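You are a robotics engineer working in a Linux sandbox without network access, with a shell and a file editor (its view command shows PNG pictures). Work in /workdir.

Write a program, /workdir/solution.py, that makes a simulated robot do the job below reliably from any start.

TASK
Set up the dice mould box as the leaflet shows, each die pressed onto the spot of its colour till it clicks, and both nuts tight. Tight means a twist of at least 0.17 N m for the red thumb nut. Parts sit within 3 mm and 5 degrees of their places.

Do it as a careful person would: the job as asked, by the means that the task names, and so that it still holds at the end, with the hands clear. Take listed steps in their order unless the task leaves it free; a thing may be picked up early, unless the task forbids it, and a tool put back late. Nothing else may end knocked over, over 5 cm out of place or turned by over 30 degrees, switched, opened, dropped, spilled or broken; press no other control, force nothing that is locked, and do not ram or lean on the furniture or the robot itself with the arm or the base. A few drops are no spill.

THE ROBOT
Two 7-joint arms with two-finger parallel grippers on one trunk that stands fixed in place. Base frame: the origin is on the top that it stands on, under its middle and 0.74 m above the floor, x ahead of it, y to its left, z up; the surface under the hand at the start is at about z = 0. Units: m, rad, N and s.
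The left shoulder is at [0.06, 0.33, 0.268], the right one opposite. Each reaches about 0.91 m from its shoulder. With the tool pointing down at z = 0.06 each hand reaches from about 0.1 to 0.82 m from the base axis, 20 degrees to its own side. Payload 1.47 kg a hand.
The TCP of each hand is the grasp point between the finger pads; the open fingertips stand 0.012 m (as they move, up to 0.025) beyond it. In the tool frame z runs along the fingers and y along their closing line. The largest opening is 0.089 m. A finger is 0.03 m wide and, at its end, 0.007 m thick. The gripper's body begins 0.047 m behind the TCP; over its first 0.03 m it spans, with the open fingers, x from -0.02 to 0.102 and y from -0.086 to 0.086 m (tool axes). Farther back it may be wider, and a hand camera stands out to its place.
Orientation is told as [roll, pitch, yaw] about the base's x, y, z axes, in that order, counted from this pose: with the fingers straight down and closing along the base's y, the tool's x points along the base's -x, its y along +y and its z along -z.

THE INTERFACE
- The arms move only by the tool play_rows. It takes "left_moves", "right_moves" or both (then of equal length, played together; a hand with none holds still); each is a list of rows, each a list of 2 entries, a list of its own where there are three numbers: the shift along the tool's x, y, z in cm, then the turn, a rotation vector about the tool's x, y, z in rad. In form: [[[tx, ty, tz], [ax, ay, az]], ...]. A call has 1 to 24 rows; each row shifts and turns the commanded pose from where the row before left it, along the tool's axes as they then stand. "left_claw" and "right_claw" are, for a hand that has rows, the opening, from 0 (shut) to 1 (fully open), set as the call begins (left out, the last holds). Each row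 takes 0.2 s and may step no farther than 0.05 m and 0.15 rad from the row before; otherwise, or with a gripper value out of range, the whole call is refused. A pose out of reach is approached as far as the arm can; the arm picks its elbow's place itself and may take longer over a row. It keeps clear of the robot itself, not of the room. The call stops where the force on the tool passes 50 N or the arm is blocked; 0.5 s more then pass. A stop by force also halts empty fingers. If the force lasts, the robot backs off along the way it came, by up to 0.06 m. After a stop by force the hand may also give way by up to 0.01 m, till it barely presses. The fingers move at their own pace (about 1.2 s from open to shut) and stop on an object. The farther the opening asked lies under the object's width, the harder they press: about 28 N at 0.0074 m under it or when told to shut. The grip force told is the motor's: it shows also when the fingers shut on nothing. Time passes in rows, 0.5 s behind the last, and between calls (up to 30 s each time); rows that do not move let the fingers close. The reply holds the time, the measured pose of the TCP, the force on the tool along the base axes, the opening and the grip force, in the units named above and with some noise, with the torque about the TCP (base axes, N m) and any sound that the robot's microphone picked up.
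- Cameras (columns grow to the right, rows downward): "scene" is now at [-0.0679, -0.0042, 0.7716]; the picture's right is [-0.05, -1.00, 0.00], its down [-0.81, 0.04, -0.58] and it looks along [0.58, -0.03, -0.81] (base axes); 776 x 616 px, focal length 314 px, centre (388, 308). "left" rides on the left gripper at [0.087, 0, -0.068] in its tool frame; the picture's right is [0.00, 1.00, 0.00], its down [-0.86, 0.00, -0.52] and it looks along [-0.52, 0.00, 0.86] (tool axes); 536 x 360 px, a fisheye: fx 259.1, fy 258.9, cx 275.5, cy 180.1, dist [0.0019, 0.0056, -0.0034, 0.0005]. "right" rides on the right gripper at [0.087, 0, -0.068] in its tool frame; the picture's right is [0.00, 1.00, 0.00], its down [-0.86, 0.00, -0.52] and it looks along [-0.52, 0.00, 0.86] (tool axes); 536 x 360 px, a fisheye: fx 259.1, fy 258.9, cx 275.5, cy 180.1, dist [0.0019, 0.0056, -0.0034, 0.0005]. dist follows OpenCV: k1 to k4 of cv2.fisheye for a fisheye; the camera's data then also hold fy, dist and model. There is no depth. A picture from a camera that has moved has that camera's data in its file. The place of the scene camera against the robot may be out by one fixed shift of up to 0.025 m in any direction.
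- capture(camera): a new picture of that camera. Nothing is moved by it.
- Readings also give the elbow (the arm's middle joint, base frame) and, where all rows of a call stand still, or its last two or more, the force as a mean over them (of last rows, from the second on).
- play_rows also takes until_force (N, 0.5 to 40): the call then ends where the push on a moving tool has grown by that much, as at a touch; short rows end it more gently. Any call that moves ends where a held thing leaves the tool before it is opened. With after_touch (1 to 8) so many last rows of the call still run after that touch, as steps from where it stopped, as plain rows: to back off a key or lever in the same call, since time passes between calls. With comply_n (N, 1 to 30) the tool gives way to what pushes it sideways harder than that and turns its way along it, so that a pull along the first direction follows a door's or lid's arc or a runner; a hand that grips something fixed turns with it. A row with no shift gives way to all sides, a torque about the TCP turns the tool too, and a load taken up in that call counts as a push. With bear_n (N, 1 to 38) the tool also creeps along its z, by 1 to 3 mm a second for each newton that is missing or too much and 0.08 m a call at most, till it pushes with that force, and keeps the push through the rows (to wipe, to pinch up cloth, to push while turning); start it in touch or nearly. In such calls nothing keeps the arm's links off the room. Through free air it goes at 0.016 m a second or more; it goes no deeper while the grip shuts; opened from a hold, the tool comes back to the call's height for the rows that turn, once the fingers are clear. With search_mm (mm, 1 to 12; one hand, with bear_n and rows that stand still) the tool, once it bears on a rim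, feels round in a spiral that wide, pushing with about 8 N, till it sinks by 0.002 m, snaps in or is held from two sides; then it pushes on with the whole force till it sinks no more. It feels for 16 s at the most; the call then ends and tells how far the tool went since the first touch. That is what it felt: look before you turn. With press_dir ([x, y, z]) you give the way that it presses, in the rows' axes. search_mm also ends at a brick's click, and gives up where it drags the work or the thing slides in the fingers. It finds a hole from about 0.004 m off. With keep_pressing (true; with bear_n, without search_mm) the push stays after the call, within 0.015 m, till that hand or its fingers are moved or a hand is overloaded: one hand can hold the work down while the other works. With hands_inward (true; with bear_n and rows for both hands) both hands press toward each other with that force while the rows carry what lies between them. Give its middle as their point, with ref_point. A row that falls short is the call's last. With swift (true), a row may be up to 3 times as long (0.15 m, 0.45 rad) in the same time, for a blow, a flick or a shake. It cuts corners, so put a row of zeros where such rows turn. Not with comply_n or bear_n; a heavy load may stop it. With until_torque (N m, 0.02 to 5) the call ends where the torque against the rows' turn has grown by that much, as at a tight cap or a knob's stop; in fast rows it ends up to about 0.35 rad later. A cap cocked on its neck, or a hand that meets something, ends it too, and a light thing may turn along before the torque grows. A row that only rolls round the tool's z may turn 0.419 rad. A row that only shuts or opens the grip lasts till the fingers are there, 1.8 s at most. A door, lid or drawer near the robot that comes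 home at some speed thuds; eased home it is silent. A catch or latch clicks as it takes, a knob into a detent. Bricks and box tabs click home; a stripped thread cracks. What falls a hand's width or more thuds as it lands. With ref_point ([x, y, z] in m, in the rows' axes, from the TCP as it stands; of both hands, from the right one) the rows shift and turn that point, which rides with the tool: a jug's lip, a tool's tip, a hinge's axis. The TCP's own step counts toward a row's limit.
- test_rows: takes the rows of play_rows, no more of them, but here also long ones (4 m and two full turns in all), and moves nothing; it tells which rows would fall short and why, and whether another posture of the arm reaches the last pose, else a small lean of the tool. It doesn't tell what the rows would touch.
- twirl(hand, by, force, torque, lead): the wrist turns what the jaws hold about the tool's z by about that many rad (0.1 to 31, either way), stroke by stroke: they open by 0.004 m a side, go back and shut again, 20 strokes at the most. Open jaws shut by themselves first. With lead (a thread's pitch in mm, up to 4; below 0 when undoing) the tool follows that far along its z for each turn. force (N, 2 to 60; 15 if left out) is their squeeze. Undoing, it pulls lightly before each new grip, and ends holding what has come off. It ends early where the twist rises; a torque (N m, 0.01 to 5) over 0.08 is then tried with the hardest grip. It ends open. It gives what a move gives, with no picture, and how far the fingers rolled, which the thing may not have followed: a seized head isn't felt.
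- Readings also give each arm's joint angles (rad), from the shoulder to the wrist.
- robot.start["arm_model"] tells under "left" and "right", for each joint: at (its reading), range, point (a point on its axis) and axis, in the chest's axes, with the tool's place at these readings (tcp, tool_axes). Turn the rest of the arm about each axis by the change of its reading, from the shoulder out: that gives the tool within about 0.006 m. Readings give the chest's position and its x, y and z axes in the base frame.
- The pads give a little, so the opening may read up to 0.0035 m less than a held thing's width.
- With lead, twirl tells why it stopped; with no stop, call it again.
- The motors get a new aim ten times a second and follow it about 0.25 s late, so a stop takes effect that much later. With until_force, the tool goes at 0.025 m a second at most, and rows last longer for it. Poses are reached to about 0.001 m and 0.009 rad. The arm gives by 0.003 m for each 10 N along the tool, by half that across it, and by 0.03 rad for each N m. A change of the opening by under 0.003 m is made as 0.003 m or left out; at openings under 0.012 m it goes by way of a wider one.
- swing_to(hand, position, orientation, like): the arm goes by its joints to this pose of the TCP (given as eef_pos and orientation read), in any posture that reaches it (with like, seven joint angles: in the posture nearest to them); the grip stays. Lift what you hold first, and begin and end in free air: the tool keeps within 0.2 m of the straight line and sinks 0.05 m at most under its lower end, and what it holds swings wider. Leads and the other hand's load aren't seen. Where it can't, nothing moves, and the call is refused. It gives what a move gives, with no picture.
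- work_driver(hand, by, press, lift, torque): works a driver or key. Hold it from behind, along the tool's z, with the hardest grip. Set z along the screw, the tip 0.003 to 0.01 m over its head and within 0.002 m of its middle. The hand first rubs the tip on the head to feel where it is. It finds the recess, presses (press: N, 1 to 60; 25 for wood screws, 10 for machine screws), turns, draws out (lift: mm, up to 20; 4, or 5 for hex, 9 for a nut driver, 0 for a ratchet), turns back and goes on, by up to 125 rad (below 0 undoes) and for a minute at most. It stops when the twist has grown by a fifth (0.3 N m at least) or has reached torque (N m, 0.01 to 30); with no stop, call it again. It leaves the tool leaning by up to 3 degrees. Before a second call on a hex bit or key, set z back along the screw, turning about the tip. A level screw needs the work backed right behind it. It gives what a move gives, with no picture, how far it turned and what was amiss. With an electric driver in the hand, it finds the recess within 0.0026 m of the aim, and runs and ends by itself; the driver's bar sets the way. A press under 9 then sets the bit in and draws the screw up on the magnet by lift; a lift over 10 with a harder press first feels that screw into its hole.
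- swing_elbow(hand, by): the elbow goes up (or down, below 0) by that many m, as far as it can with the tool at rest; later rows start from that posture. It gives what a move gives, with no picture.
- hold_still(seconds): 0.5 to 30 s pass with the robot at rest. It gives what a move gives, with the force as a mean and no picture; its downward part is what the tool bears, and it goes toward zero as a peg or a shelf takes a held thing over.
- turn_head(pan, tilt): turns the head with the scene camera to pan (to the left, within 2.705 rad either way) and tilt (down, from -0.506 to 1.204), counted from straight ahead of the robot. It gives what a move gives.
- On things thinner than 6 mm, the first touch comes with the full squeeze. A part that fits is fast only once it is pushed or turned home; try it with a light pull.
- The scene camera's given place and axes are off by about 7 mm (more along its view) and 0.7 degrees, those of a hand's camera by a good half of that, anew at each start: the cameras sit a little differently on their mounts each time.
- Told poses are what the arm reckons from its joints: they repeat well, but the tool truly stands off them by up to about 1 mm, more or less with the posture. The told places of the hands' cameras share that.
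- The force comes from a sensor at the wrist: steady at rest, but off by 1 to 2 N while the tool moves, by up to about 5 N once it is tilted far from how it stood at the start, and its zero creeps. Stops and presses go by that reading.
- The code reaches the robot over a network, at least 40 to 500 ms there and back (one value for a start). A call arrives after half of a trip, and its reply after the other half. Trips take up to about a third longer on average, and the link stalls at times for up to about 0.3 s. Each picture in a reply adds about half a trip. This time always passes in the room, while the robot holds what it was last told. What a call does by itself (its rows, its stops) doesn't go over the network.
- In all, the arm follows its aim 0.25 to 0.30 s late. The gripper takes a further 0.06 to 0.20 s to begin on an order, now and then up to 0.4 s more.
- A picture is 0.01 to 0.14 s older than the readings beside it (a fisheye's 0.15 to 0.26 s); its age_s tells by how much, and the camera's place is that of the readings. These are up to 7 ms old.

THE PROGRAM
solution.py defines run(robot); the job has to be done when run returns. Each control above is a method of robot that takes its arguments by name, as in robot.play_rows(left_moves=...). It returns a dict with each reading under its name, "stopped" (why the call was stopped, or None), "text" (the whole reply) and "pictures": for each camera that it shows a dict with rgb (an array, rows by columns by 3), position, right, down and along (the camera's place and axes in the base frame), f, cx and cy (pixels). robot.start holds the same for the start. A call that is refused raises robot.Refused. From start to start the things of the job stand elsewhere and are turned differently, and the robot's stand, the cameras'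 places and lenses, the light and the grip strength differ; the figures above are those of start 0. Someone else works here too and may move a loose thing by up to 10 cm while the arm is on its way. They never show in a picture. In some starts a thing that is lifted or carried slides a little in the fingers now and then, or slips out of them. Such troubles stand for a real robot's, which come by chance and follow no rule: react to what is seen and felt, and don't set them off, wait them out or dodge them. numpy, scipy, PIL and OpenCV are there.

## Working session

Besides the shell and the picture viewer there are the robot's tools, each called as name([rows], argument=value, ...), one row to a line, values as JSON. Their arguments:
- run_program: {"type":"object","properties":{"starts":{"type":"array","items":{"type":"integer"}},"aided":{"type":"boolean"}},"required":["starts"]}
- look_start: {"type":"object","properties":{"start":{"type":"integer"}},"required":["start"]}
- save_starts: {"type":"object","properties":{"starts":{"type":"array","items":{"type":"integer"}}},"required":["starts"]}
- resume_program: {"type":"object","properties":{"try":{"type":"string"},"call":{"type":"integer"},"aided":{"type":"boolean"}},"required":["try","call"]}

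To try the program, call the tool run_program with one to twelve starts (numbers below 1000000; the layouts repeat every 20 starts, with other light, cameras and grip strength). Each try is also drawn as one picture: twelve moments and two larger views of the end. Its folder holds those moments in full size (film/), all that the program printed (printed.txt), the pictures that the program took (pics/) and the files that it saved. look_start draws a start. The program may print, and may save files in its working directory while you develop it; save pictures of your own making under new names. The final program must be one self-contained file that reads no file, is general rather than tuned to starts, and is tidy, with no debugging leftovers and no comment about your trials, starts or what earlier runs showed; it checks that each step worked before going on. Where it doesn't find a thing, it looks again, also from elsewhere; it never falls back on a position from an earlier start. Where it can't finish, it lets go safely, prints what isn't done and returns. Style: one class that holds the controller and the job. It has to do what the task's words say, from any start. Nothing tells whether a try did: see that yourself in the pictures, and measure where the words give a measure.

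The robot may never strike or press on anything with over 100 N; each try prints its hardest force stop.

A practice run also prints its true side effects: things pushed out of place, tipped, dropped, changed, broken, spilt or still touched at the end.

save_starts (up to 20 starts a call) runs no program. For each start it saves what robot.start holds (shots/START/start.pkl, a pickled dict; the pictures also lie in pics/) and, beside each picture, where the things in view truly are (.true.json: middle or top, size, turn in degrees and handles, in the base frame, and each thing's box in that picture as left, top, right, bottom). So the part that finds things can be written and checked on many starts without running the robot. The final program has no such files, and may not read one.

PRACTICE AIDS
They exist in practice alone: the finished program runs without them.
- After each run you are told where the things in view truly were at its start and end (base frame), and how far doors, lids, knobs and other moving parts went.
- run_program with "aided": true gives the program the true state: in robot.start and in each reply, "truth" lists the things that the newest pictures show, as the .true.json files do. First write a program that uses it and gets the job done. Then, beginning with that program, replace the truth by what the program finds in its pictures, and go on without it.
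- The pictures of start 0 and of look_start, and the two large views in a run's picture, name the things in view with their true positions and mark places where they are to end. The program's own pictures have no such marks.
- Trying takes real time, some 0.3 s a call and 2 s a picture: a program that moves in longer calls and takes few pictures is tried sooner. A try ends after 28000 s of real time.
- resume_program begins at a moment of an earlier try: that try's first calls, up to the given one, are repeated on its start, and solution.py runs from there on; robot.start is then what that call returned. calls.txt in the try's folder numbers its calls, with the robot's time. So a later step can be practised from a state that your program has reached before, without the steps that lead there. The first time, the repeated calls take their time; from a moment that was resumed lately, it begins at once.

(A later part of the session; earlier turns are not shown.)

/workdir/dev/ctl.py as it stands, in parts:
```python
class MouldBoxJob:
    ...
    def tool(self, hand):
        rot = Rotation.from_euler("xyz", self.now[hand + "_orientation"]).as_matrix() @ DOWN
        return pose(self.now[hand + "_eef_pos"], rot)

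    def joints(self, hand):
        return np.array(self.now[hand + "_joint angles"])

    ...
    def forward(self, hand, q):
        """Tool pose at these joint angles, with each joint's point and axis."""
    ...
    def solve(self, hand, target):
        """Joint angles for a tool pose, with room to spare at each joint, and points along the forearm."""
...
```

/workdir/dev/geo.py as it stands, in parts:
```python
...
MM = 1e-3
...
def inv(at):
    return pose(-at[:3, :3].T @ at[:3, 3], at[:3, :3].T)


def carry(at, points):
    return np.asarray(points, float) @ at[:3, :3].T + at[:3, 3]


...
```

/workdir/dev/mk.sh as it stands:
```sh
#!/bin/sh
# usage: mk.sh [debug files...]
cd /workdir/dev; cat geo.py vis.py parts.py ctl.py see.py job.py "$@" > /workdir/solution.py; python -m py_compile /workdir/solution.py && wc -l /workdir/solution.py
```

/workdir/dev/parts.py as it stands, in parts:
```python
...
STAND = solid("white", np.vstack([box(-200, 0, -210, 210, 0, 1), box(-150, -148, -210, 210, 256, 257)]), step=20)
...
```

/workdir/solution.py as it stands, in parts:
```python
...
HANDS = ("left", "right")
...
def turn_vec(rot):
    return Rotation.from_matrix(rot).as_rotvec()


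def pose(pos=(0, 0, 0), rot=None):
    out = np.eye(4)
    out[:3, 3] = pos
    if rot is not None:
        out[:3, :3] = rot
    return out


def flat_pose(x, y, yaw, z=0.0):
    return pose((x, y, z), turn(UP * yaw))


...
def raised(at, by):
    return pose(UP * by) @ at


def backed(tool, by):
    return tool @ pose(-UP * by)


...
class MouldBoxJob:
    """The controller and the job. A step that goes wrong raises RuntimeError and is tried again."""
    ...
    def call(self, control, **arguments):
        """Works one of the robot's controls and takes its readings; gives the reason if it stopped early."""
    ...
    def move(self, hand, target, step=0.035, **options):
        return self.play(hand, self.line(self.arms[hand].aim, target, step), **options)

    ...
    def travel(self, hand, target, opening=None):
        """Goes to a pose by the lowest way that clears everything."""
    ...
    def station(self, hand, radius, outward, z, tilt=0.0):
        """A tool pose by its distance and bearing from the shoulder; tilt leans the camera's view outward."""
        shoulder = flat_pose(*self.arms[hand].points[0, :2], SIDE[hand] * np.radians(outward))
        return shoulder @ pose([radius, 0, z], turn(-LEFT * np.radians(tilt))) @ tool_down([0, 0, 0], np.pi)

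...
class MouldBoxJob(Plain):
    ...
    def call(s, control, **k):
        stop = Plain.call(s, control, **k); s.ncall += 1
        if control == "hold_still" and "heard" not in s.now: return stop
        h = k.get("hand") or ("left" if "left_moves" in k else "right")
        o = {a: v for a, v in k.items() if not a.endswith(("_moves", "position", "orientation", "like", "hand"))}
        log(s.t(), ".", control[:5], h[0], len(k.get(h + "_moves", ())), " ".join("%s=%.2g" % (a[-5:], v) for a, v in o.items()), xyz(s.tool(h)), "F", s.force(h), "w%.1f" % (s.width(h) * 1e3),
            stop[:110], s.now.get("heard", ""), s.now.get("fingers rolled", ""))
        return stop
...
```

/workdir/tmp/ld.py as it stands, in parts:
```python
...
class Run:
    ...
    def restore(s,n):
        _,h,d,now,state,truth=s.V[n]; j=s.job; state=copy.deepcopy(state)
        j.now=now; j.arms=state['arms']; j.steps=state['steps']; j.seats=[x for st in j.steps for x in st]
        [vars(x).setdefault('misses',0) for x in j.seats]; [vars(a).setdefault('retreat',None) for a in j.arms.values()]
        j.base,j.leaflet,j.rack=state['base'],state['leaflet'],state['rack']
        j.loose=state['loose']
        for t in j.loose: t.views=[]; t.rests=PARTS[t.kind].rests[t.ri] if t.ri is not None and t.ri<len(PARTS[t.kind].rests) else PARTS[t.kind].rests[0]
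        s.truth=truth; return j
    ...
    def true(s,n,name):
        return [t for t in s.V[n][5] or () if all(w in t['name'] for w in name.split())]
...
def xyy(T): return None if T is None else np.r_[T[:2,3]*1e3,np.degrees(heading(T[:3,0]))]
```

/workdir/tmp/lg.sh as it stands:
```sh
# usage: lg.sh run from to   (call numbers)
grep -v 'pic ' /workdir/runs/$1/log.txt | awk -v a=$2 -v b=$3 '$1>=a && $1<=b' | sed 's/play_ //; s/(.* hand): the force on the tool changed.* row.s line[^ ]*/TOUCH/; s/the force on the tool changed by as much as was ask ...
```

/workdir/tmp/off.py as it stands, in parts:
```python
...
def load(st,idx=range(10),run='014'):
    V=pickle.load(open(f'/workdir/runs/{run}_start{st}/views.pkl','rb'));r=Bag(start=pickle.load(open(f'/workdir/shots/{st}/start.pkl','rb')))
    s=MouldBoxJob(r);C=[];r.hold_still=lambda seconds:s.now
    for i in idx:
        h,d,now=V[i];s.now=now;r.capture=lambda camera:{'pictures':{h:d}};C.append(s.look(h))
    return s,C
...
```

View /workdir/tmp/a.png

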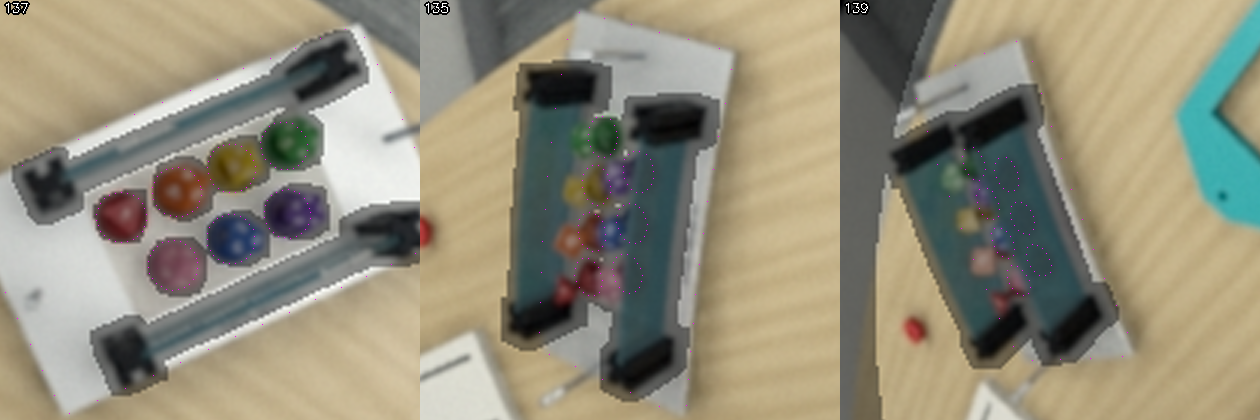

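```bash
cd /workdir && cat > tmp/z3.py <<'E'
import json,glob,numpy as np
for s in range(20):
    T={}
    for f in glob.glob(f'shots/{s}/**/*.true.json',recursive=True):
        d=json.load(open(f))
        for t in (d if isinstance(d,list) else d.get('things',[])):
            if 'centre' in t: T[(t['name'],tuple(np.round(t['centre'],2)))]=t
    def g(w): return [t for t in T.values() if w in t['name']]
    b=g('base')[0]
    print(s,'base',b['centre'][:2],b['yaw'],'long',[t['centre'][:2] for t in g('long')][:1],'short',[t['centre'][:2] for t in g('short')][:1],'frame',[t['centre'][:2] for t in g('frame')],'| dice',' '.join('%d,%d'%(t['centre'][0]*100,t['centre'][1]*100) for t in g('die')),'| posts',' '.join('%d,%d'%(t['centre'][0]*100,t['centre'][1]*100) for t in g('post')))
E
python tmp/z3.py; sed -n 1,200p tmp/mock.py
```

```text
0 base [0.526, 0.01] -150.0 long [[0.433, 0.275]] short [[0.436, 0.41]] frame [[0.435, -0.3]] | dice 33,-12 61,-33 52,-23 66,-36 55,-32 56,-17 | posts 36,16 59,25 33,21 54,18
1 base [0.456, -0.003] 47.0 long [[0.416, 0.263]] short [[0.424, 0.398]] frame [[0.437, -0.215]] | dice 62,-23 59,-30 52,-35 49,-50 42,-44 64,-14 | posts 32,18 64,6 60,36 57,25
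2 base [0.496, -0.063] 91.0 long [[0.445, 0.194]] short [[0.447, 0.329]] frame [[0.415, -0.357]] | dice 57,-43 61,-52 63,-12 62,5 51,-25 61,-29 | posts 56,-26 60,20 32,24 61,0
3 base [0.486, -0.077] 85.0 long [[0.459, 0.151]] short [[0.461, 0.286]] frame [[0.512, -0.508]] | dice 64,-7 59,-18 60,-27 34,-14 46,-28 31,-28 | posts 36,3 36,-5 60,0 56,12
4 base [0.443, -0.1] -166.0 long [[0.574, 0.162]] short [[0.563, 0.297]] frame [[0.327, -0.337]] | dice 62,-7 61,-12 51,-29 66,-22 57,-53 58,-22 | posts 47,11 63,0 44,3 44,18
5 base [0.528, -0.033] -15.0 long [[0.515, 0.191]] short [[0.515, 0.326]] frame [[0.326, -0.319]] | dice 42,-16 53,-24 33,-11 63,-28 49,-17 62,-43 | posts 35,2 43,34 63,31 42,16
6 base [0.499, -0.043] 90.0 long [[0.459, 0.221]] short [[0.467, 0.356]] frame [[0.427, -0.304]] | dice 59,-19 62,-43 62,-25 57,-34 54,-51 37,-12 | posts 61,8 59,15 65,26 59,28
7 base [0.48, 0.001] 95.0 long [[0.473, 0.244]] short [[0.462, 0.378]] frame [[0.5, -0.386]] | dice 41,-23 33,-16 47,-16 59,-17 61,0 62,-9 | posts 62,38 34,39 32,15 39,27
8 base [0.438, 0.021] 176.0 long [[0.45, 0.323]] short [[0.406, 0.451]] frame [[0.404, -0.22]] | dice 52,-13 51,13 55,-39 57,-12 65,-17 60,0 | posts 26,40 60,56 35,18 64,49
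9 base [0.575, -0.031] 87.0 long [[0.471, 0.243]] short [[0.485, 0.377]] frame [[0.471, -0.394]] | dice 53,-53 47,-20 54,-20 42,-51 39,-11 33,0 | posts 43,3 60,14 26,27 47,0
10 base [0.513, -0.025] 86.0 long [[0.454, 0.246]] short [[0.452, 0.381]] frame [[0.254, -0.3]] | dice 35,-9 59,-21 35,1 62,-42 31,-4 62,-2 | posts 63,48 36,47 58,22 64,4
11 base [0.552, -0.134] -35.0 long [[0.452, 0.15]] short [[0.452, 0.285]] frame [[0.43, -0.39]] | dice 36,-15 62,-49 60,-33 45,-55 24,-31 32,-23 | posts 35,1 36,7 54,36 57,26
12 base [0.436, 0.062] 1.0 long [[0.452, 0.239]] short [[0.429, 0.372]] frame [[0.46, -0.184]] | dice 64,-6 59,17 35,-27 64,-22 67,-33 59,-40 | posts 59,27 57,-7 65,10 57,35
13 base [0.535, 0.073] 88.0 long [[0.382, 0.375]] short [[0.378, 0.51]] frame [[0.398, -0.228]] | dice 65,-32 63,-9 52,-25 49,-10 59,-25 40,-5 | posts 28,27 60,41 64,8 61,57
14 base [0.495, 0.087] -120.0 long [[0.452, 0.35]] short [[0.452, 0.485]] frame [[0.43, -0.19]] | dice 54,-36 65,-2 54,-9 62,-20 64,6 34,-12 | posts 64,40 39,27 60,26 33,36
15 base [0.5, 0.0] 90.0 long [[0.441, 0.269]] short [[0.442, 0.403]] frame [[0.372, -0.334]] | dice 36,-12 62,5 62,-39 59,-26 66,-14 59,-17 | posts 63,-5 25,36 59,32 36,8
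16 base [0.529, -0.044] -7.0 long [[0.452, 0.2]] short [[0.452, 0.335]] frame [[0.45, -0.273]] | dice 47,-43 60,-35 65,-37 58,-16 61,-48 33,-10 | posts 40,15 32,4 57,31 36,30
17 base [0.497, 0.005] 79.0 long [[0.504, 0.252]] short [[0.483, 0.386]] frame [[0.357, -0.272]] | dice 66,-9 65,-27 58,-46 60,-30 53,-33 53,-19 | posts 37,2 40,19 63,29 41,38
18 base [0.479, 0.205] 157.0 long [[0.602, 0.449]] short [[0.708, 0.533]] frame [[0.231, 0.076]] | dice 14,-11 39,37 29,-9 10,23 4,16 13,-22 | posts 33,-1 80,38 75,39 58,60
19 base [0.531, -0.145] -178.0 long [[0.376, 0.154]] short [[0.427, 0.279]] frame [[0.291, -0.336]] | dice 43,0 54,-25 42,-4 55,-39 55,5 62,-37 | posts 61,11 47,42 62,16 61,26
import sys,os,pickle
exec(open('/workdir/tmp/off.py').read())
exec(''.join(open(f'/workdir/dev/{f}.py').read() for f in ('ctl','see','job')))
RGB=dict(red=(.75,.1,.1),orange=(.9,.4,.08),yellow=(.9,.75,.1),green=(.15,.6,.2),teal=(.1,.6,.62),blue=(.12,.3,.8),purple=(.45,.2,.7),pink=(.9,.5,.7),white=(.82,.82,.82),black=(.08,.08,.08),glass=(.4,.58,.63))
class Mock:
    class Refused(Exception): pass
    def __init__(m,st,seed,drop):
        f=f'/workdir/tmp/world{st}.pkl'
        if not os.path.exists(f):
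            s,C=load(st);s.find_leaflet(C);s.find_base(C);s.find_rack(C);s.take_stock(C)
            pickle.dump((s.leaflet,s.base,s.rack,[(t.kind,t.pose) for t in s.loose],s.free_table),open(f,'wb'))
        m.leaflet,m.base,m.rack,L,m.free=pickle.load(open(f,'rb'));m.things=[Bag(kind=k,pose=p,by={},snapped=False,turned=0) for k,p in L]
        [t.pose.__setitem__((2,3),t.pose[2,3]-carry(t.pose,PARTS[t.kind].shape.points)[:,2].min()+.005*('wall' in t.kind)) for t in m.things]
        m.start=pickle.load(open(f'/workdir/shots/{st}/start.pkl','rb'));m.k=MouldBoxJob(m);m.rng=np.random.default_rng(seed);m.drop=drop
        m.cmd={h:m.k.tool(h) for h in HANDS};m.at=dict(m.cmd);m.w={h:.089 for h in HANDS};m.q={h:m.k.joints(h) for h in HANDS};m.t=0;m.F={h:0 for h in HANDS}
        m.lens=m.start['pictures']['left'];m.mount=inv(m.cmd['left'])@pose(m.lens['position'],np.array([m.lens[k] for k in('right','down','along')]).T)
        m.eye={h:pose(m.rng.normal(0,.002,3),turn(m.rng.normal(0,.004,3))) for h in HANDS}
    def reply(m,stop=None,**k):
        r=dict(time_s=m.t,stopped=stop,**k)
        for h in HANDS:
            q=m.k.posture(h,m.at[h]);m.q[h]=m.q[h] if q is None else q
            r.update({h+'_eef_pos':m.at[h][:3,3],h+'_orientation':Rotation.from_matrix(m.at[h][:3,:3]@DOWN).as_euler('xyz'),h+'_joint angles':m.q[h],h+'_grip_width':m.w[h],h+'_wrist_force':[0,0,m.F[h]]})
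        return r
    def held(m,h): return next((t for t in m.things if h in t.by),None)
    def place(m,h):
        T=m.cmd[h];t=m.held(h);pen=0;heard={}
        if t:
            P=T@t.by[h];part=PARTS[t.kind];low=carry(P,part.shape.points)[:,2].min();l=carry(inv(m.base),carry(P,part.middle));floor=.005 if 'wall' in t.kind and norm(P[:2,3]-m.rack[:2,3])<.12 else 0
            for s in m.k.seats:
                if s.kind==t.kind and norm(l[:2]-s.pose[:2,3])<.02: floor=s.pose[2,3]+(0 if norm(l[:2]-s.pose[:2,3])<.002 else part.entry)
            pen=max(floor-low,0) if len(t.by)==1 else 0
        else:
            for o in m.things:
                c=carry(inv(T),carry(o.pose,PARTS[o.kind].shape.cloud));tip=finger_tip(m.w[h])
                u=(abs(c[:,0])<.015)&(abs(c[:,1])>m.w[h]/2-1e-4)&(abs(c[:,1])<m.w[h]/2+.007)&(c[:,2]<tip)&(c[:,2]>tip-.03)
                if u.any() and tip-c[u,2].min()>pen: pen=tip-c[u,2].min();t=o
        m.F[h]=pen*3300;m.at[h]=raised(T,pen)
        if t and h in t.by: t.pose=m.at[h]@t.by[h]
        if t and t.kind in SPOTS and m.F[h]>m.snap and not t.snapped and abs(t.pose[2,3]-.0141)<.002: t.snapped=True;m.heard={'heard':'snap'}
    def claw(m,h,w):
        t=m.held(h)
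        if t and w>m.w[h]:
            del t.by[h]
            if not t.by and t.kind=='nut' and abs(t.pose[2,2])<.95: t.pose=flat_pose(*t.pose[:2,3],0)
            if not t.by and 'wall' in t.kind and abs(t.pose[2,2])<.95: t.pose=flat_pose(*t.pose[:2,3],heading(t.pose[:3,0]))@PARTS[t.kind].rests[1][0].pose
        elif t: return
        elif w<m.w[h]:
            for o in m.things:
                c=carry(inv(m.at[h]),carry(o.pose,PARTS[o.kind].shape.cloud));u=(abs(c[:,0])<.015)&(abs(c[:,1])<m.w[h]/2)&(c[:,2]<finger_tip(np.ptp(c[:,1]).clip(0,.05)))&(c[:,2]>-.017)
                if u.any() and np.ptp(c[u,1])>w:
                    H=inv(m.at[h])@o.pose;w=np.ptp(c[u,1])
                    if 'wall' in o.kind or o.kind in('post','frame'):
                        a=H[:3,abs(H[1,:3]).argmax()];a=a*np.sign(a[1]);H=turned_about(UP*.017,turn(np.cross(a,LEFT)))@H;c=carry(H,PARTS[o.kind].shape.cloud);w=np.ptp(c[u,1]);w=.004 if w<.005 else w
                    o.by[h]=pose([0,-(H[1,3] if w<.005 else (c[u,1].max()+c[u,1].min())/2),0])@H;o.n=m.rng.integers(8,20) if m.rng.random()<m.drop else 1e9;break
        m.w[h]=w
    def play_rows(m,until_force=None,bear_n=None,search_mm=None,**k):
        h='left' if 'left_moves' in k else 'right';m.heard={};m.t+=.7;F0=m.F[h];assert 1<=len(k[h+'_moves'])<=24
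        if h+'_claw' in k: m.claw(h,k[h+'_claw']*.089);m.t+=.3
        for sh,ro in k[h+'_moves']:
            if norm(sh)>5 or norm(ro)>.15: raise m.Refused('step %.1f %.2f'%(norm(sh),norm(ro)))
            m.cmd[h]=m.cmd[h]@pose(np.array(sh)/100,turn(ro));m.place(h);m.t+=.2;t=m.held(h)
            if t and len(t.by)==1 and norm(sh)>1:
                t.n-=1
                if t.n<0:
                    del t.by[h];m.w[h]=0;rs=PARTS[t.kind].rests;rs=rs[0 if t.kind in SPOTS or t.kind=='frame' else 1]
                    p=np.argwhere(m.free>.07 if 'wall' in t.kind or t.kind=='frame' else m.free>.035);p=np.c_[MAP_X[p[:,0]],MAP_Y[p[:,1]]];p=p[(p[:,0]>.25)];p=p[norm(p-t.pose[:2,3]+m.rng.normal(0,.03,2)).argmin()]
                    t.pose=flat_pose(*p,m.rng.uniform(0,7))@rs[0].pose;return m.reply(f'stopped ({h} hand): the held thing left the tool')
            if until_force and m.F[h]-F0>until_force: m.cmd[h]=m.at[h];m.place(h);return m.reply('changed by as much as was asked',**m.heard)
            if m.F[h]>50: m.cmd[h]=m.at[h];m.place(h);return m.reply('force')
        return m.reply(**m.heard)
    def hold_still(m,seconds): m.t+=seconds; return m.reply()
    def swing_to(m,hand,position,orientation,like):
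        m.cmd[hand]=pose(position,Rotation.from_euler('xyz',orientation).as_matrix()@DOWN);m.place(hand);m.t+=3;return m.reply()
    def twirl(m,hand,by,force,torque,lead):
        t=min((t for t in m.things if t.kind=='nut'),key=lambda t:norm(t.pose[:3,3]-m.at[hand][:3,3]));a=min(by,37-t.turned);t.turned+=a;m.t+=4*a+3
        t.pose=raised(t.pose,-a/6283);m.cmd[hand]=raised(m.cmd[hand],-a/6283);m.w[hand]=.038;m.place(hand)
        return m.reply('rose to the torque asked for' if a<by else None,**{'fingers rolled':a})
    def capture(m,camera):
        L=m.lens;told=m.at[camera]@m.mount;cam=Bag(pose=told@m.eye[camera],dist=np.array(L['dist']),focal=2*np.array([L['f'],L['fy']]),centre=2*np.array([L['cx'],L['cy']])+.5)
        im=np.zeros((720,1072,3),np.float32)+np.float32([.62,.55,.41])
        def draw(sh,T,c=None):
            px=project(cam,carry(T,sh.cloud))
            for p in sh.patches:
                if (carry(inv(cam.pose)@T,sh.cloud[p])[:,2]>0).any(): cv2.fillConvexPoly(im,cv2.convexHull(np.round(px[p]*8).astype(np.int32)),RGB[c or sh.colour],shift=3)
        draw(LEAFLET,m.leaflet)
        for y in range(-170,170,60): draw(Bag(cloud=grid((25,65),(y,y+45),(0,))[:,:2]@SHEET*MM,patches=[np.arange(4)]),m.leaflet,'teal')
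        draw(RACK,m.rack);draw(PLATE,m.base)
        for s in SPOT_SHAPES.values(): draw(s,m.base)
        for t in sorted(m.things,key=lambda t:-norm(carry(t.pose,PARTS[t.kind].middle)-cam.pose[:3,3])):
            inrack='wall' in t.kind and abs(t.pose[2,3]-.005)<.003 and t.pose[2,2]>.9
            draw(PARTS[t.kind].rests[0][0].look if inrack else PARTS[t.kind].shape,t.pose)
        im=cv2.resize(im,(536,360),interpolation=cv2.INTER_AREA)
        return {'pictures':{camera:{**L,'rgb':(im*255).astype('uint8'),'position':told[:3,3],'right':told[:3,0],'down':told[:3,1],'along':told[:3,2]}}}
st=int(sys.argv[1]);drop=float(sys.argv[2]) if len(sys.argv)>2 else 0;seed=int(sys.argv[3]) if len(sys.argv)>3 else 0
m=Mock(st,seed,drop);m.snap=12 if st%2 else 30
os.makedirs(f'/workdir/tmp/mock{st}',exist_ok=True);os.chdir(f'/workdir/tmp/mock{st}')
exec(open('/workdir/dev/dbg.py').read());SAVE=False;JOINT_GIVE=0;TOOL_GIVE=1/3300
print('== start',st);run(m)
```

```bash
cd /workdir && sh tmp/lg.sh 019_start11 231 247 200;  sh tmp/lg.sh 019_start11 776 781 200; cat > tmp/z4.py <<'E'
exec(open('/workdir/tmp/ld.py').read())
np.set_printoptions(precision=2)
r=Run('019_start11')
for n in sorted(r.V):
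    if n<23 or n>130: continue
    j=r.restore(n);h=r.V[n][1]
    q=j.joints(h);T=j.tool(h);q0=j.solve(h,T)[0]
    _,P,_=j.forward(h,q)
    def gap(a,b):
        local=np.c_[carry(inv(j.leaflet),np.linspace(a,b,10))/MM,np.ones(10)]
        return (local@STAND.faces[0].T).max(1).min()
    if min(gap(P[1],P[3]),gap(P[3],P[5]))<130 or q0 is None or abs(q-q0).max()>.8: print(n,h[0],(T[:3,3]*1e3).round(),'q',q[:6],'nom',None if q0 is None else q0[:2],'elbow',P[3],'gaps %.0f %.0f'%(gap(P[1],P[3]),gap(P[3],P[5])))
print(xyy(j.leaflet), j.arms['right'].points, j.arms['right'].zero)
E
export OMP_NUM_THREADS=1 OPENBLAS_NUM_THREADS=1; timeout 300 python tmp/z4.py
```

```text
 231 389.6 . l 1 [340.4 344.7 82. ] F [-1.8 0.9 0.9] w28.9 
 232 391.8 . l 8 force=5 [340.1 325.8 65.8] F [-1.6 0.9 0.8] w28.9 
 233 393.2 . l 1 _claw=0 [339.7 326.4 65.2] F [-2.8 2.4 0.7] w17.8 
 234 394.4 . r 1 _claw=0.34 [338.9 275.1 43. ] F [ 0.3 -0.7 1.1] w29.6 
 235 395.8 . r 4 [339.3 237. 75.7] F [-0.1 0. 0.7] w29.6 
 236 399.1 . r 24 [329.8 16.5 151.9] F [-0.2 -0.2 0.5] w29.6 row 14 (right hand): the arm was blocked (arm near the robot's body); the commanded pose is now the 
 236 399.1 !! hand_over row 14 (right hand): the arm was blocked (arm near the robot's body); the commanded pose is now the measured one
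 236 399.1 !! fill row 14 (right hand): the arm was blocked (arm near the robot's body); the commanded pose is now the measured one
 236 399.1 free_hands
 237 401.1 . r 7 [333.2 87.1 128.3] F [ 0. -0.2 0.8] w29.6 
 238 402.5 . r 4 [331. 54.2 152.1] F [-0.3 -0.1 0.4] w29.6 
 239 408.4 . r 24 [ 312. -386.9 293.9] F [ 0.1 -0.3 0.8] w29.6 
 240 411.0 . r 10 [ 306.1 -534.6 341. ] F [-0.3 -0.6 0.1] w29.6 
 241 414.7 . swing r 0 [ 305.4 -535.8 339.8] F [-0.3 -0.7 0.5] w29.6 
 242 416.1 . l 4 [340.1 357. 91.1] F [-1.7 0.8 0.5] w17.8 
 242 416.1 set_down left
 243 422.5 . l 23 [423.8 -1.4 70.4] F [ 0.2 -0.3 0.1] w17.8 
 244 426.6 . l 16 force=2.5 [424.1 -1.7 49.5] F [ 0.3 -0.2 0.2] w17.8 row 16 (left hand): TOUCH
 245 427.8 . l 1 _claw=0.33 [424.1 -1.7 49.4] F [ 0.3 -0.2 0.1] w30.0 
 246 429.2 . l 4 [423.4 -1.4 100.2] F [ 0.3 -0.2 0.1] w30.0 
 247 433.9 . l 16 [305.2 535.6 340.3] F [ 0.5 -0.3 -0.2] w30.0 
 247 433.9 survey red
 776 1272.9 . l 12 force=3 [ 525.3 -169.7 87.7] F [ 0.9 -0.5 1.6] w0.0 row 12 (left hand): TOUCH
 776 1272.9 feel_top -> -0.001700000000000007
 777 1274.0 . l 2 [ 525.6 -168.9 117.9] F [ 1.1 -0.5 0.6] w0.0 
 777 1274.0 fill short wall
 777 1274.0 choose short wall right True 5.2 [452. 281.2 63.4] open 20
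 778 1279.9 . l 21 [307.5 536.4 338.7] F [ 1.2 -0.5 0.9] w0.0 
 779 1285.4 . r 23 _claw=0.22 [515.8 249.9 122.6] F [-0.4 -0.9 0.1] w19.6 row 23 (right hand): the arm was blocked (upper arm on something outside); the commanded pose is no 
 779 1285.4 !! fill row 23 (right hand): the arm was blocked (upper arm on something outside); the commanded pose is now the measured one
 779 1285.4 free_hands
 780 1287.8 . r 8 [494.1 160.1 147.8] F [-0.3 -0.6 0.6] w19.6 
 781 1289.1 . r 4 [492.2 147.3 186.3] F [-0.1 -0.5 0.4] w19.6 
23 r [ 475. -570.   76.] q [-0.93  0.28  0.41  2.19 -0.17  0.69] nom [-0.53  0.26] elbow [ 0.15 -0.42  0.54] gaps 90 220
24 r [ 280. -424.   74.] q [-1.14 -0.15  0.21  2.8   0.76  1.09] nom [-0.94 -0.15] elbow [ 0.07 -0.33  0.57] gaps 90 191
25 l [ 303. -363.  122.] q [0.7  0.85 0.6  1.5  0.27 0.43] nom [1.14 0.76] elbow [0.23 0.15 0.43] gaps 83 153
26 r [374. -50.  97.] q [-0.96 -0.54  1.66  2.36  0.74  0.88] nom [0.73 0.05] elbow [ 0.01 -0.17  0.52] gaps 90 139
27 r [ 603. -148.  104.] q [-1.98 -0.78  2.09  1.74  0.75  1.08] nom [0.33 0.47] elbow [ 0.19 -0.14  0.46] gaps 65 189
28 r [ 594. -315.   77.] q [-2.13 -0.84  1.97  1.9   0.89  1.07] nom [0.03 0.41] elbow [ 0.22 -0.16  0.45] gaps 58 185
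29 r [590. -26.  42.] q [-2.38 -0.74  2.6   1.8   1.47  1.06] nom [0.33 0.66] elbow [ 0.25 -0.19  0.45] gaps 59 197
31 l [ 576. -129.  104.] q [0.72 0.93 0.   1.   0.01 1.21] nom [0.72 0.93] elbow [0.26 0.15 0.4 ] gaps 72 169
32 r [ 642. -486.   76.] q [-0.41  0.62  0.17  1.63 -0.11  0.9 ] nom [-0.27  0.62] elbow [ 0.26 -0.41  0.48] gaps 90 219
33 r [ 279. -426.   40.] q [-0.8  -0.02 -0.11  2.8   0.8   0.96] nom [-0.91 -0.02] elbow [ 0.09 -0.37  0.56] gaps 90 195
34 l [ 305. -364.   88.] q [0.72 0.92 0.58 1.48 0.36 0.42] nom [1.13 0.83] elbow [0.24 0.14 0.41] gaps 75 142
35 l [ 549. -110.  105.] q [ 0.62  0.78  0.17  1.28 -0.13  1.09] nom [0.73 0.77] elbow [0.25 0.18 0.44] gaps 88 184
36 r [ 359. -165.   77.] q [ 0.05 -0.16  0.47  2.69  0.12  0.59] nom [ 0.51 -0.14] elbow [ 0.06 -0.31  0.56] gaps 90 138
37 r [340. 275.  43.] q [ 0.33  1.02  0.98  1.93  0.68 -0.27] nom [1.12 0.69] elbow [ 0.3 -0.2  0.4] gaps 54 76
44 r [ 459. -460.  319.] q [-0.49 -0.47  0.15  2.34  0.09  0.92] nom [-0.31 -0.47] elbow [-0.01 -0.28  0.55] gaps 90 271
45 r [ 544. -201.  318.] q [-0.19  0.08  0.47  1.7  -0.04  1.37] nom [0.26 0.07] elbow [ 0.13 -0.32  0.56] gaps 88 300
46 r [ 441. -110.  321.] q [-0.07 -0.46  0.5   2.27  0.31  0.95] nom [ 0.52 -0.4 ] elbow [-0.03 -0.3   0.55] gaps 90 271
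47 r [ 272. -118.  331.] q [ 0.1  -0.71  0.47  2.28  0.3   1.52] nom [ 0.78 -0.61] elbow [-0.1  -0.32  0.52] gaps 90 270
48 r [ 304. -536.  331.] q [-0.54 -0.55 -0.12  2.24 -0.06  1.45] nom [-0.7  -0.54] elbow [-0.04 -0.28  0.55] gaps 90 289
49 l [423.  -1.  99.] q [ 0.12  0.31  0.65  2.12 -0.26  0.79] nom [0.74 0.25] elbow [0.18 0.28 0.53] gaps 129 204
50 l [525. -91. 107.] q [ 0.24  0.78  0.69  1.45 -0.53  1.1 ] nom [0.74 0.65] elbow [0.28 0.24 0.45] gaps 111 211
51 r [ 543. -407.   77.] q [-0.31  0.29  0.16  2.15 -0.07  0.71] nom [-0.16  0.29] elbow [ 0.19 -0.36  0.53] gaps 90 221
52 r [ 601. -374.   43.] q [-0.82  1.04  0.76  1.39 -0.04  1.36] nom [-0.31  0.88] elbow [ 0.27 -0.51  0.38] gaps 90 265
53 l [ 573. -313.   90.] q [ 0.61  1.12  0.43  1.13 -0.29  0.25] nom [0.9  1.07] elbow [0.28 0.15 0.35] gaps 60 164
54 l [ 570. -166.  103.] q [ 0.56  1.17  0.64  0.69 -0.6   1.4 ] nom [0.77 1.09] elbow [0.29 0.15 0.34] gaps 60 165
55 l [ 335. -223.   76.] q [ 0.53  0.82  0.78  1.54 -0.64  1.04] nom [1.11 0.65] elbow [0.25 0.18 0.44] gaps 87 180
56 l [ 313. -247.   76.] q [ 0.62  0.86  0.76  1.47 -0.64  1.06] nom [1.16 0.7 ] elbow [0.24 0.16 0.43] gaps 84 168
62 r [ 460. -460.  320.] q [-0.49 -0.48  0.14  2.34  0.1   0.93] nom [-0.31 -0.47] elbow [-0.01 -0.28  0.55] gaps 90 272
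63 r [ 543. -200.  320.] q [-0.19  0.08  0.47  1.7  -0.04  1.37] nom [0.26 0.07] elbow [ 0.13 -0.32  0.56] gaps 88 300
64 r [ 441. -110.  320.] q [-0.08 -0.46  0.51  2.27  0.31  0.95] nom [ 0.52 -0.4 ] elbow [-0.03 -0.3   0.55] gaps 90 270
65 r [ 272. -118.  330.] q [ 0.1  -0.71  0.47  2.28  0.3   1.52] nom [ 0.78 -0.61] elbow [-0.1  -0.32  0.52] gaps 90 270
66 r [ 306. -536.  330.] q [-0.55 -0.55 -0.11  2.25 -0.06  1.43] nom [-0.7  -0.54] elbow [-0.04 -0.28  0.55] gaps 90 289
67 r [ 315. -247.   76.] q [ 0.16 -0.41  0.18  2.93  0.13  0.62] nom [ 0.32 -0.41] elbow [-0.01 -0.33  0.56] gaps 90 103
73 r [ 460. -459.  320.] q [-0.32 -0.47  0.01  2.34  0.01  0.92] nom [-0.31 -0.47] elbow [-0.02 -0.3   0.55] gaps 90 272
74 r [ 543. -200.  319.] q [-0.03  0.08  0.3   1.69 -0.02  1.38] nom [0.26 0.07] elbow [ 0.13 -0.32  0.56] gaps 87 299
75 r [ 442. -110.  319.] q [ 0.07 -0.43  0.38  2.28  0.23  0.93] nom [ 0.52 -0.4 ] elbow [-0.02 -0.32  0.55] gaps 90 269
76 r [ 273. -117.  330.] q [ 0.25 -0.67  0.38  2.29  0.23  1.49] nom [ 0.79 -0.61] elbow [-0.08 -0.35  0.53] gaps 90 276
77 r [ 306. -535.  330.] q [-0.41 -0.56 -0.21  2.24 -0.11  1.45] nom [-0.69 -0.54] elbow [-0.05 -0.3   0.54] gaps 90 287
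78 r [ 344. -228.  146.] q [ 0.14 -0.48  0.21  2.73  0.12  0.88] nom [ 0.35 -0.47] elbow [-0.03 -0.33  0.55] gaps 90 155
79 r [ 301. -261.  145.] q [-0.18 -0.78  0.48  2.88  0.39  1.02] nom [ 0.28 -0.71] elbow [-0.11 -0.28  0.51] gaps 90 135
80 r [ 290. -231.  145.] q [ 0.63 -0.73 -0.23  2.89 -0.19  0.98] nom [ 0.41 -0.71] elbow [-0.06 -0.43  0.52] gaps 90 135
81 r [ 314. -247.   76.] q [ 0.3  -0.41  0.02  2.94  0.01  0.62] nom [ 0.32 -0.41] elbow [-0.01 -0.35  0.56] gaps 90 105
87 r [ 460. -459.  320.] q [-0.19 -0.47 -0.1   2.34 -0.07  0.92] nom [-0.31 -0.47] elbow [-0.03 -0.32  0.55] gaps 90 273
88 r [ 543. -200.  320.] q [ 0.11  0.08  0.17  1.69 -0.02  1.38] nom [0.26 0.08] elbow [ 0.13 -0.31  0.56] gaps 86 299
89 r [ 442. -110.  319.] q [ 0.24 -0.41  0.24  2.28  0.14  0.92] nom [ 0.52 -0.39] elbow [-0.01 -0.33  0.56] gaps 90 271
90 r [ 273. -118.  330.] q [ 0.39 -0.64  0.28  2.29  0.17  1.48] nom [ 0.78 -0.6 ] elbow [-0.07 -0.37  0.53] gaps 90 277
91 r [ 306. -535.  331.] q [-0.27 -0.57 -0.3   2.24 -0.17  1.45] nom [-0.69 -0.54] elbow [-0.06 -0.31  0.54] gaps 90 284
92 r [ 337. -224.   77.] q [ 0.41 -0.3  -0.05  2.84 -0.02  0.6 ] nom [ 0.36 -0.3 ] elbow [ 0.03 -0.35  0.56] gaps 90 121
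93 r [ 315. -247.   77.] q [ 0.37 -0.41 -0.07  2.94 -0.04  0.62] nom [ 0.31 -0.41] elbow [-0.   -0.36  0.56] gaps 90 106
99 r [ 458. -459.  321.] q [-0.12 -0.48 -0.16  2.34 -0.11  0.93] nom [-0.31 -0.47] elbow [-0.03 -0.33  0.55] gaps 90 273
100 r [ 543. -201.  320.] q [ 0.17  0.07  0.1   1.7  -0.01  1.37] nom [0.26 0.07] elbow [ 0.13 -0.31  0.56] gaps 86 300
101 r [ 442. -110.  320.] q [ 0.3  -0.4   0.2   2.28  0.11  0.92] nom [ 0.53 -0.39] elbow [-0.01 -0.34  0.56] gaps 90 271
102 r [ 273. -117.  330.] q [ 0.44 -0.63  0.25  2.29  0.14  1.47] nom [ 0.79 -0.6 ] elbow [-0.06 -0.37  0.53] gaps 90 278
103 r [ 304. -534.  331.] q [-0.21 -0.59 -0.35  2.24 -0.2   1.46] nom [-0.69 -0.55] elbow [-0.06 -0.32  0.54] gaps 90 281
104 r [ 335. -224.   78.] q [ 0.03 -0.33  0.38  2.85  0.21  0.61] nom [ 0.37 -0.31] elbow [ 0.01 -0.31  0.56] gaps 90 120
105 r [413. -12.  77.] q [ 0.15  0.29  0.59  2.21 -0.25  0.7 ] nom [0.73 0.24] elbow [ 0.18 -0.28  0.54] gaps 79 193
106 r [340. 274.  42.] q [ 0.44  0.88  0.68  1.97 -0.17 -0.18] nom [1.14 0.69] elbow [ 0.27 -0.19  0.42] gaps 59 87
108 l [ 546. -147.  103.] q [ 0.62  0.9   0.26  1.08 -0.22  1.19] nom [0.78 0.89] elbow [0.26 0.17 0.41] gaps 77 178
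109 r [ 259. -346.   76.] q [-0.66 -0.53  0.37  2.96  0.53  1.  ] nom [-0.33 -0.5 ] elbow [-0.01 -0.25  0.55] gaps 90 123
110 r [ 394. -171.   77.] q [-0.32 -0.07  0.77  2.59  0.1   0.6 ] nom [ 0.44 -0.05] elbow [ 0.09 -0.3   0.56] gaps 89 159
111 r [390. -75.  74.] q [-0.32  0.1   0.77  2.57  1.34  0.6 ] nom [0.44 0.07] elbow [ 0.13 -0.32  0.56] gaps 87 162
113 l [ 516. -127.  102.] q [ 0.61  0.74  0.25  1.37 -0.19  1.05] nom [0.79 0.72] elbow [0.25 0.18 0.45] gaps 92 193
114 r [354.  14. 114.] q [-1.09 -0.3   1.93  2.25  0.39  0.82] nom [0.86 0.11] elbow [ 0.06 -0.21  0.54] gaps 90 151
115 r [ 640. -139.  100.] q [-2.23 -0.78  2.34  1.54  0.61  1.08] nom [0.32 0.61] elbow [ 0.23 -0.17  0.45] gaps 56 194
116 r [361.  73. 112.] q [-1.26 -0.46  2.12  2.05  0.5   0.9 ] nom [0.93 0.25] elbow [ 0.06 -0.17  0.52] gaps 90 152
117 r [ 588. -214.   97.] q [-2.1  -0.6   2.21  1.91  0.6   0.93] nom [0.22 0.39] elbow [ 0.19 -0.19  0.49] gaps 66 203
119 l [519. -55. 102.] q [ 0.33  0.61  0.45  1.64 -0.32  0.96] nom [0.7  0.56] elbow [0.25 0.24 0.48] gaps 111 213
121 l [ 464. -127.   97.] q [ 0.31  0.72  0.7   1.58 -0.52  1.02] nom [0.85 0.6 ] elbow [0.26 0.23 0.46] gaps 105 204
123 l [452. 151. 115.] q [-0.39  0.06  0.82  2.35 -0.07  0.75] nom [0.43 0.04] elbow [0.12 0.31 0.56] gaps 143 201
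124 l [577. -98. 148.] q [ 0.39  0.86  0.53  1.1  -0.42  1.28] nom [0.69 0.8 ] elbow [0.28 0.21 0.42] gaps 97 201
125 r [ 476. -274.  305.] q [-0.72 -0.45  0.55  2.26  0.71  1.21] nom [-0.05 -0.37] elbow [ 0.01 -0.25  0.55] gaps 90 274
128 l [ 524. -169.  146.] q [ 0.55  0.9   0.51  1.02 -0.41  1.29] nom [0.82 0.84] elbow [0.27 0.17 0.41] gaps 80 182
129 r [ 424. -345.  304.] q [-0.77 -0.55  0.37  2.35  0.66  1.33] nom [-0.3  -0.51] elbow [-0.01 -0.24  0.54] gaps 90 274
[295. -30.   0.] [[ 0.06 -0.33  0.27]
 [ 0.06 -0.33  0.27]
 [-0.01 -0.47  0.51]
 [ 0.02 -0.45  0.54]
 [ 0.29 -0.23  0.61]
 [ 0.29 -0.23  0.61]
 [ 0.35 -0.18  0.51]] [ 1.09 -0.58 -0.43  2.13 -0.23  1.54 -2.41]
```

```bash
cd /workdir && cp solution.py tmp/sol_019.py && cat > dev/probe.py <<'E'

import pickle, time
np.set_printoptions(precision=3, suppress=True, linewidth=200)
def run(robot):
    now = robot.start
    st = 18 if now["right_eef_pos"][0] < 0.2 else 11
    first = pickle.load(open(f"/workdir/shots/{st}/start.pkl", "rb"))
    j = MouldBoxJob(Bag(start=first)); j.robot = robot; j.now = now
    for h in HANDS: j.arms[h].aim = j.tool(h)
    print(j.joints("right"), j.joints("left"))
    def rows(poses):
        out, aim = [], j.arms["right"].aim
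        for t in poses:
            s, aim = inv(aim) @ t, t
            out.append([(s[:3, 3] * 100).tolist(), turn_vec(s[:3, :3]).tolist()])
        return out
    def test(name, poses):
        r = robot.test_rows(right_moves=rows(poses))
        print(name, {k: v for k, v in r.items() if k not in ("pictures",) and not k.startswith(("left", "right", "chest", "head"))})
    a = j.arms["right"].aim
    if st == 18:
        test("up", [raised(a, z) for z in np.arange(0.02, 0.3, 0.02)])
        test("up long", [raised(a, 0.3)])
        test("back", [backed(a, z) for z in np.arange(0.02, 0.3, 0.02)])
        test("small", [raised(a, 0.02)])
        test("out", [raised(a, 0.04), pose([0.2, -0.1, 0.04]) @ a])
        j.move("right", pose([0.0, 0, 0.04]) @ a); j.move("right", pose([0.25, -0.15, 0.1]) @ a)
    else:
        j.leaflet = flat_pose(0.295, -0.03, 0)
        got = []
        play = j.play
        j.play = lambda hand, poses, opening=None: got.extend(poses)
        j.travel("right", j.station("right", 0.32, 40, 0.34))
        j.play = play
        print(len(got), [p[:3, 3].round(2).tolist() for p in got[::4]])
        test("park24", got[:24]); test("park long", got[1::2][:24])
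    for _ in range(2):
        t = j.now["time_s"]; print("before", j.joints("right"), j.now["right_elbow"], j.tool("right")[:3, 3])
        j.call("swing_elbow", hand="right", by=0.3)
        print("after", j.joints("right"), j.now["right_elbow"], j.tool("right")[:3, 3], j.now["time_s"] - t, j.now["stopped"], "nominal", j.solve("right", j.tool("right"))[0])
    print(j.now["text"][:300])
    if st == 11:
        test("park24", got[:24])
        for k in range(0, len(got), 6):
            j.play("right", got[k:k + 6]); print(j.joints("right"), j.now["right_elbow"], j.tool("right")[:3, 3], j.solve("right", j.tool("right"))[0])
E
sh dev/mk.sh probe.py
```

```text
1694 /workdir/solution.py
```

resume_program(try="019_start18", call=81)

```text
start 18: the program ran to its end; ended at 143 s after 9 calls; force stops 0; side effects: mb die10 is still touched; picture: runs/020_start18/film.png
truly, at the start (base frame, m): mould base middle [0.479, 0.205, 0.044], turned 157.0 degrees; grooved post middle [0.331, -0.017, 0.029], turned 85.0 degrees; grooved post middle [0.806, 0.388, 0.029], turned -164.0 degrees; grooved post middle [0.757, 0.396, 0.029], turned -40.0 degrees; grooved post middle [0.582, 0.602, 0.029], turned 45.0 degrees; long acrylic wall middle [0.602, 0.449, 0.03], turned 38.0 degrees; long acrylic wall middle [0.637, 0.405, 0.03], turned 38.0 degrees; short acrylic wall middle [0.708, 0.533, 0.03], turned 38.0 degrees; short acrylic wall middle [0.743, 0.489, 0.03], turned 38.0 degrees; clamp frame middle [0.231, 0.076, 0.005], turned 34.0 degrees; red four-sided die middle [0.149, -0.117, 0.006], turned -109.0 degrees; orange six-sided die middle [0.39, 0.376, 0.01], turned -96.0 degrees; yellow eight-sided die middle [0.292, -0.09, 0.009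], turned 91.0 degrees; green ten-sided die middle [0.104, 0.233, 0.01], turned -145.0 degrees; pink percentile die middle [0.041, 0.166, 0.01], turned 110.0 degrees; blue twelve-sided die middle [0.132, -0.229, 0.01], turned 102.0 degrees
truly, at the end (base frame, m): mould base middle [0.479, 0.205, 0.044], turned 157.0 degrees; grooved post middle [0.331, -0.017, 0.029], turned 85.0 degrees; grooved post middle [0.806, 0.388, 0.029], turned -164.0 degrees; grooved post middle [0.757, 0.396, 0.029], turned -40.0 degrees; grooved post middle [0.582, 0.602, 0.029], turned 45.0 degrees; long acrylic wall middle [0.602, 0.449, 0.03], turned 38.0 degrees; long acrylic wall middle [0.637, 0.405, 0.03], turned 38.0 degrees; short acrylic wall middle [0.708, 0.533, 0.03], turned 38.0 degrees; short acrylic wall middle [0.743, 0.489, 0.03], turned 38.0 degrees; clamp frame middle [0.231, 0.076, 0.005], turned 34.0 degrees; red four-sided die middle [0.149, -0.117, 0.006], turned -109.0 degrees; orange six-sided die middle [0.39, 0.376, 0.01], turned -96.0 degrees; yellow eight-sided die middle [0.292, -0.09, 0.009], turned 91.0 degrees; green ten-sided die middle [0.353, 0.083, 0.11], turned -146.0 degrees; pink percentile die middle [0.041, 0.166, 0.01], turned 110.0 degrees; blue twelve-sided die middle [0.132, -0.229, 0.01], turned 102.0 degrees
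[ 0.805  0.658  0.616  1.95  -0.028  0.583  1.721] [-0.358 -0.56  -0.248  2.215 -0.131  1.473  0.143]
up {'stopped': None, 'text': 'right hand would fall short: row 3, 4, 5, 6, 7, 8, 9, 10, 11, 12, 13, 14 (row 3: the arm would meet the other arm; short by 0.004 m and 0.0 rad; no clear posture reaches the last pose from here)'}
up long {'stopped': None, 'text': 'right hand would fall short: row 1 (row 1: the arm would meet the other arm; short by 0.244 m and 0.0 rad; no clear posture reaches the last pose from here)'}
back {'stopped': None, 'text': 'every row is in reach', 'every row is in reach': ''}
small {'stopped': None, 'text': 'every row is in reach', 'every row is in reach': ''}
out {'stopped': None, 'text': 'every row is in reach', 'every row is in reach': ''}
before [0.225 0.398 0.635 1.925 0.113 1.014 1.162] [0.201, -0.2659, 0.522] [0.364 0.075 0.129]
after [0.489 0.347 0.342 1.922 0.246 1.031 1.068] [0.1809, -0.246, 0.527] [0.364 0.075 0.128] 1.1999999999999886 None nominal [0.798 0.331 0.    1.914 0.372 1.062 0.98 ]
before [0.489 0.347 0.342 1.922 0.246 1.031 1.068] [0.1809, -0.246, 0.527] [0.364 0.075 0.128]
after [0.487 0.347 0.344 1.922 0.246 1.031 1.068] [0.1809, -0.246, 0.527] [0.364 0.075 0.128] 0.9000000000000057 None nominal [0.799 0.332 0.    1.913 0.371 1.064 0.981]
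time_s: 143.4
left_eef_pos: [0.3052, 0.5351, 0.3403]
left_orientation: [0.002, 0.002, -2.442]
left_wrist_force: [0.1, 0.0, -0.5]
left_ft_torque: [-0.01, 0.02, 0.01]
left_grip_width: 0.0597
left_gripper_force: 0.0
left_joint angles: [-0.358, -0.56, -0.248, 2.215, -0.131, 1.473, 0.143]
left_elbow: [-0
```

resume_program(try="019_start11", call=235)

```text
start 11: the program ran to its end; ended at 412 s after 12 calls; force stops 0; side effects: mb die4 is still touched; picture: runs/021_start11/film.png
truly, at the start (base frame, m): mould base middle [0.552, -0.134, 0.044], turned -35.0 degrees; grooved post middle [0.353, 0.013, 0.029], turned 111.0 degrees; grooved post middle [0.361, 0.072, 0.029], turned 137.0 degrees; grooved post middle [0.542, 0.366, 0.029], turned 22.0 degrees; grooved post middle [0.572, 0.262, 0.029], turned 5.0 degrees; long acrylic wall middle [0.452, 0.15, 0.03], turned 90.0 degrees; long acrylic wall middle [0.508, 0.15, 0.03], turned 90.0 degrees; short acrylic wall middle [0.452, 0.285, 0.03], turned 90.0 degrees; short acrylic wall middle [0.508, 0.285, 0.03], turned 90.0 degrees; clamp frame middle [0.43, -0.39, 0.005], turned 90.0 degrees; red four-sided die middle [0.366, -0.15, 0.006], turned -11.0 degrees; orange six-sided die middle [0.62, -0.49, 0.01], turned -74.0 degrees; yellow eight-sided die middle [0.609, -0.33, 0.009], turned -127.0 degrees; green ten-sided die middle [0.459, -0.557, 0.01], turned -41.0 degrees; pink percentile die middle [0.248, -0.319, 0.01], turned -79.0 degrees; blue twelve-sided die middle [0.327, -0.231, 0.01], turned 129.0 degrees
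truly, at the end (base frame, m): mould base middle [0.552, -0.134, 0.044], turned -35.0 degrees; grooved post middle [0.353, 0.013, 0.029], turned 111.0 degrees; grooved post middle [0.361, 0.072, 0.029], turned 137.0 degrees; grooved post middle [0.542, 0.366, 0.029], turned 22.0 degrees; grooved post middle [0.572, 0.262, 0.029], turned 5.0 degrees; long acrylic wall middle [0.452, 0.15, 0.03], turned 90.0 degrees; long acrylic wall middle [0.508, 0.15, 0.03], turned 90.0 degrees; short acrylic wall middle [0.452, 0.285, 0.03], turned 90.0 degrees; short acrylic wall middle [0.508, 0.285, 0.03], turned 90.0 degrees; clamp frame middle [0.43, -0.39, 0.005], turned 90.0 degrees; red four-sided die middle [0.342, 0.299, 0.045], turned -42.0 degrees; orange six-sided die middle [0.549, -0.11, 0.035], turned 157.0 degrees; yellow eight-sided die middle [0.575, -0.129, 0.033], turned -98.0 degrees; green ten-sided die middle [0.601, -0.147, 0.033], turned -91.0 degrees; pink percentile die middle [0.248, -0.319, 0.01], turned -79.0 degrees; blue twelve-sided die middle [0.327, -0.231, 0.01], turned 129.0 degrees
[ 0.18   0.901  1.061  2.087  0.689 -0.265 -1.564] [-0.49   0.075 -0.023  2.635  0.829  1.134 -0.133]
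37 [[0.34, 0.23, 0.08], [0.34, 0.17, 0.1], [0.33, 0.09, 0.13], [0.33, -0.01, 0.16], [0.32, -0.11, 0.19], [0.32, -0.21, 0.23], [0.31, -0.31, 0.26], [0.31, -0.41, 0.3], [0.31, -0.48, 0.32], [0.31, -0.54, 0.34]]
park24 {'stopped': None, 'text': 'every row is in reach', 'every row is in reach': ''}
park long {'stopped': None, 'text': 'every row is in reach', 'every row is in reach': ''}
before [ 0.18   0.901  1.061  2.087  0.689 -0.265 -1.564] [0.293, -0.2411, 0.4299] [0.339 0.237 0.076]
after [ 0.353  0.791  0.567  2.016 -1.018 -0.29   0.154] [0.275, -0.2209, 0.4422] [0.339 0.238 0.076] 2.5 None nominal [ 1.084  0.532  0.     1.939  1.879  0.374 -2.237]
before [ 0.353  0.791  0.567  2.016 -1.018 -0.29   0.154] [0.275, -0.2209, 0.4422] [0.339 0.238 0.076]
after [ 0.518  0.754  0.351  1.93  -1.279 -0.387  0.508] [0.257, -0.1968, 0.448] [0.339 0.238 0.076] 1.1999999999999886 None nominal [ 1.084  0.531  0.     1.939  1.878  0.375 -2.237]
time_s: 399.5
left_eef_pos: [0.3402, 0.3257, 0.0655]
left_orientation: [0.555, -0.718, -2.333]
left_wrist_force: [-1.8, 1.1, 0.6]
left_ft_torque: [-0.02, -0.18, 0.23]
left_grip_width: 0.0178
left_gripper_force: 27.4
left_joint angles: [-0.49, 0.075, -0.023, 2.635, 0.829, 1.134, -0.133]
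left_elbow: [
park24 {'stopped': None, 'text': 'every row is in reach', 'every row is in reach': ''}
[ 0.461  0.527  0.237  2.316 -1.063 -0.653  0.386] [0.2261, -0.2341, 0.4949] [0.336 0.147 0.106] [ 0.965  0.261  0.     2.272  2.037  0.496 -2.326]
[ 0.215  0.213  0.154  2.635 -1.316 -0.801  0.642] [0.1681, -0.298, 0.543] [0.33  0.016 0.151] [ 0.758 -0.173  0.     2.668  1.839  0.564 -2.044]
[-0.038 -0.157 -0.063  2.667 -2.007 -0.902  1.37 ] [0.066, -0.334, 0.566] [ 0.325 -0.137  0.202] [ 0.294 -0.767  0.     2.951  1.057  0.801 -1.225]
[-0.283 -0.328 -0.138  2.426 -2.566 -1.11   2.11 ] [0.015, -0.3238, 0.562] [ 0.317 -0.29   0.257] [-0.318 -0.952  0.     2.78   0.574  1.299 -0.809]
[-0.52  -0.227 -0.091  2.093 -2.89  -1.281  2.653] [0.0441, -0.3271, 0.5652] [ 0.31  -0.427  0.303] [-0.596 -0.771  0.     2.489  0.263  1.421 -0.444]
[-1.499 -0.068  0.754  1.785 -3.06  -1.405  3.021] [0.0971, -0.3461, 0.5628] [ 0.306 -0.524  0.336] [-0.696 -0.562  0.     2.245  0.035  1.457 -0.061]
[-2.026 -0.082  1.251  1.747 -3.063 -1.421  3.049] [0.1081, -0.3451, 0.5612] [ 0.306 -0.535  0.34 ] [-0.697 -0.536  0.     2.216  0.     1.462 -0.   ]
```

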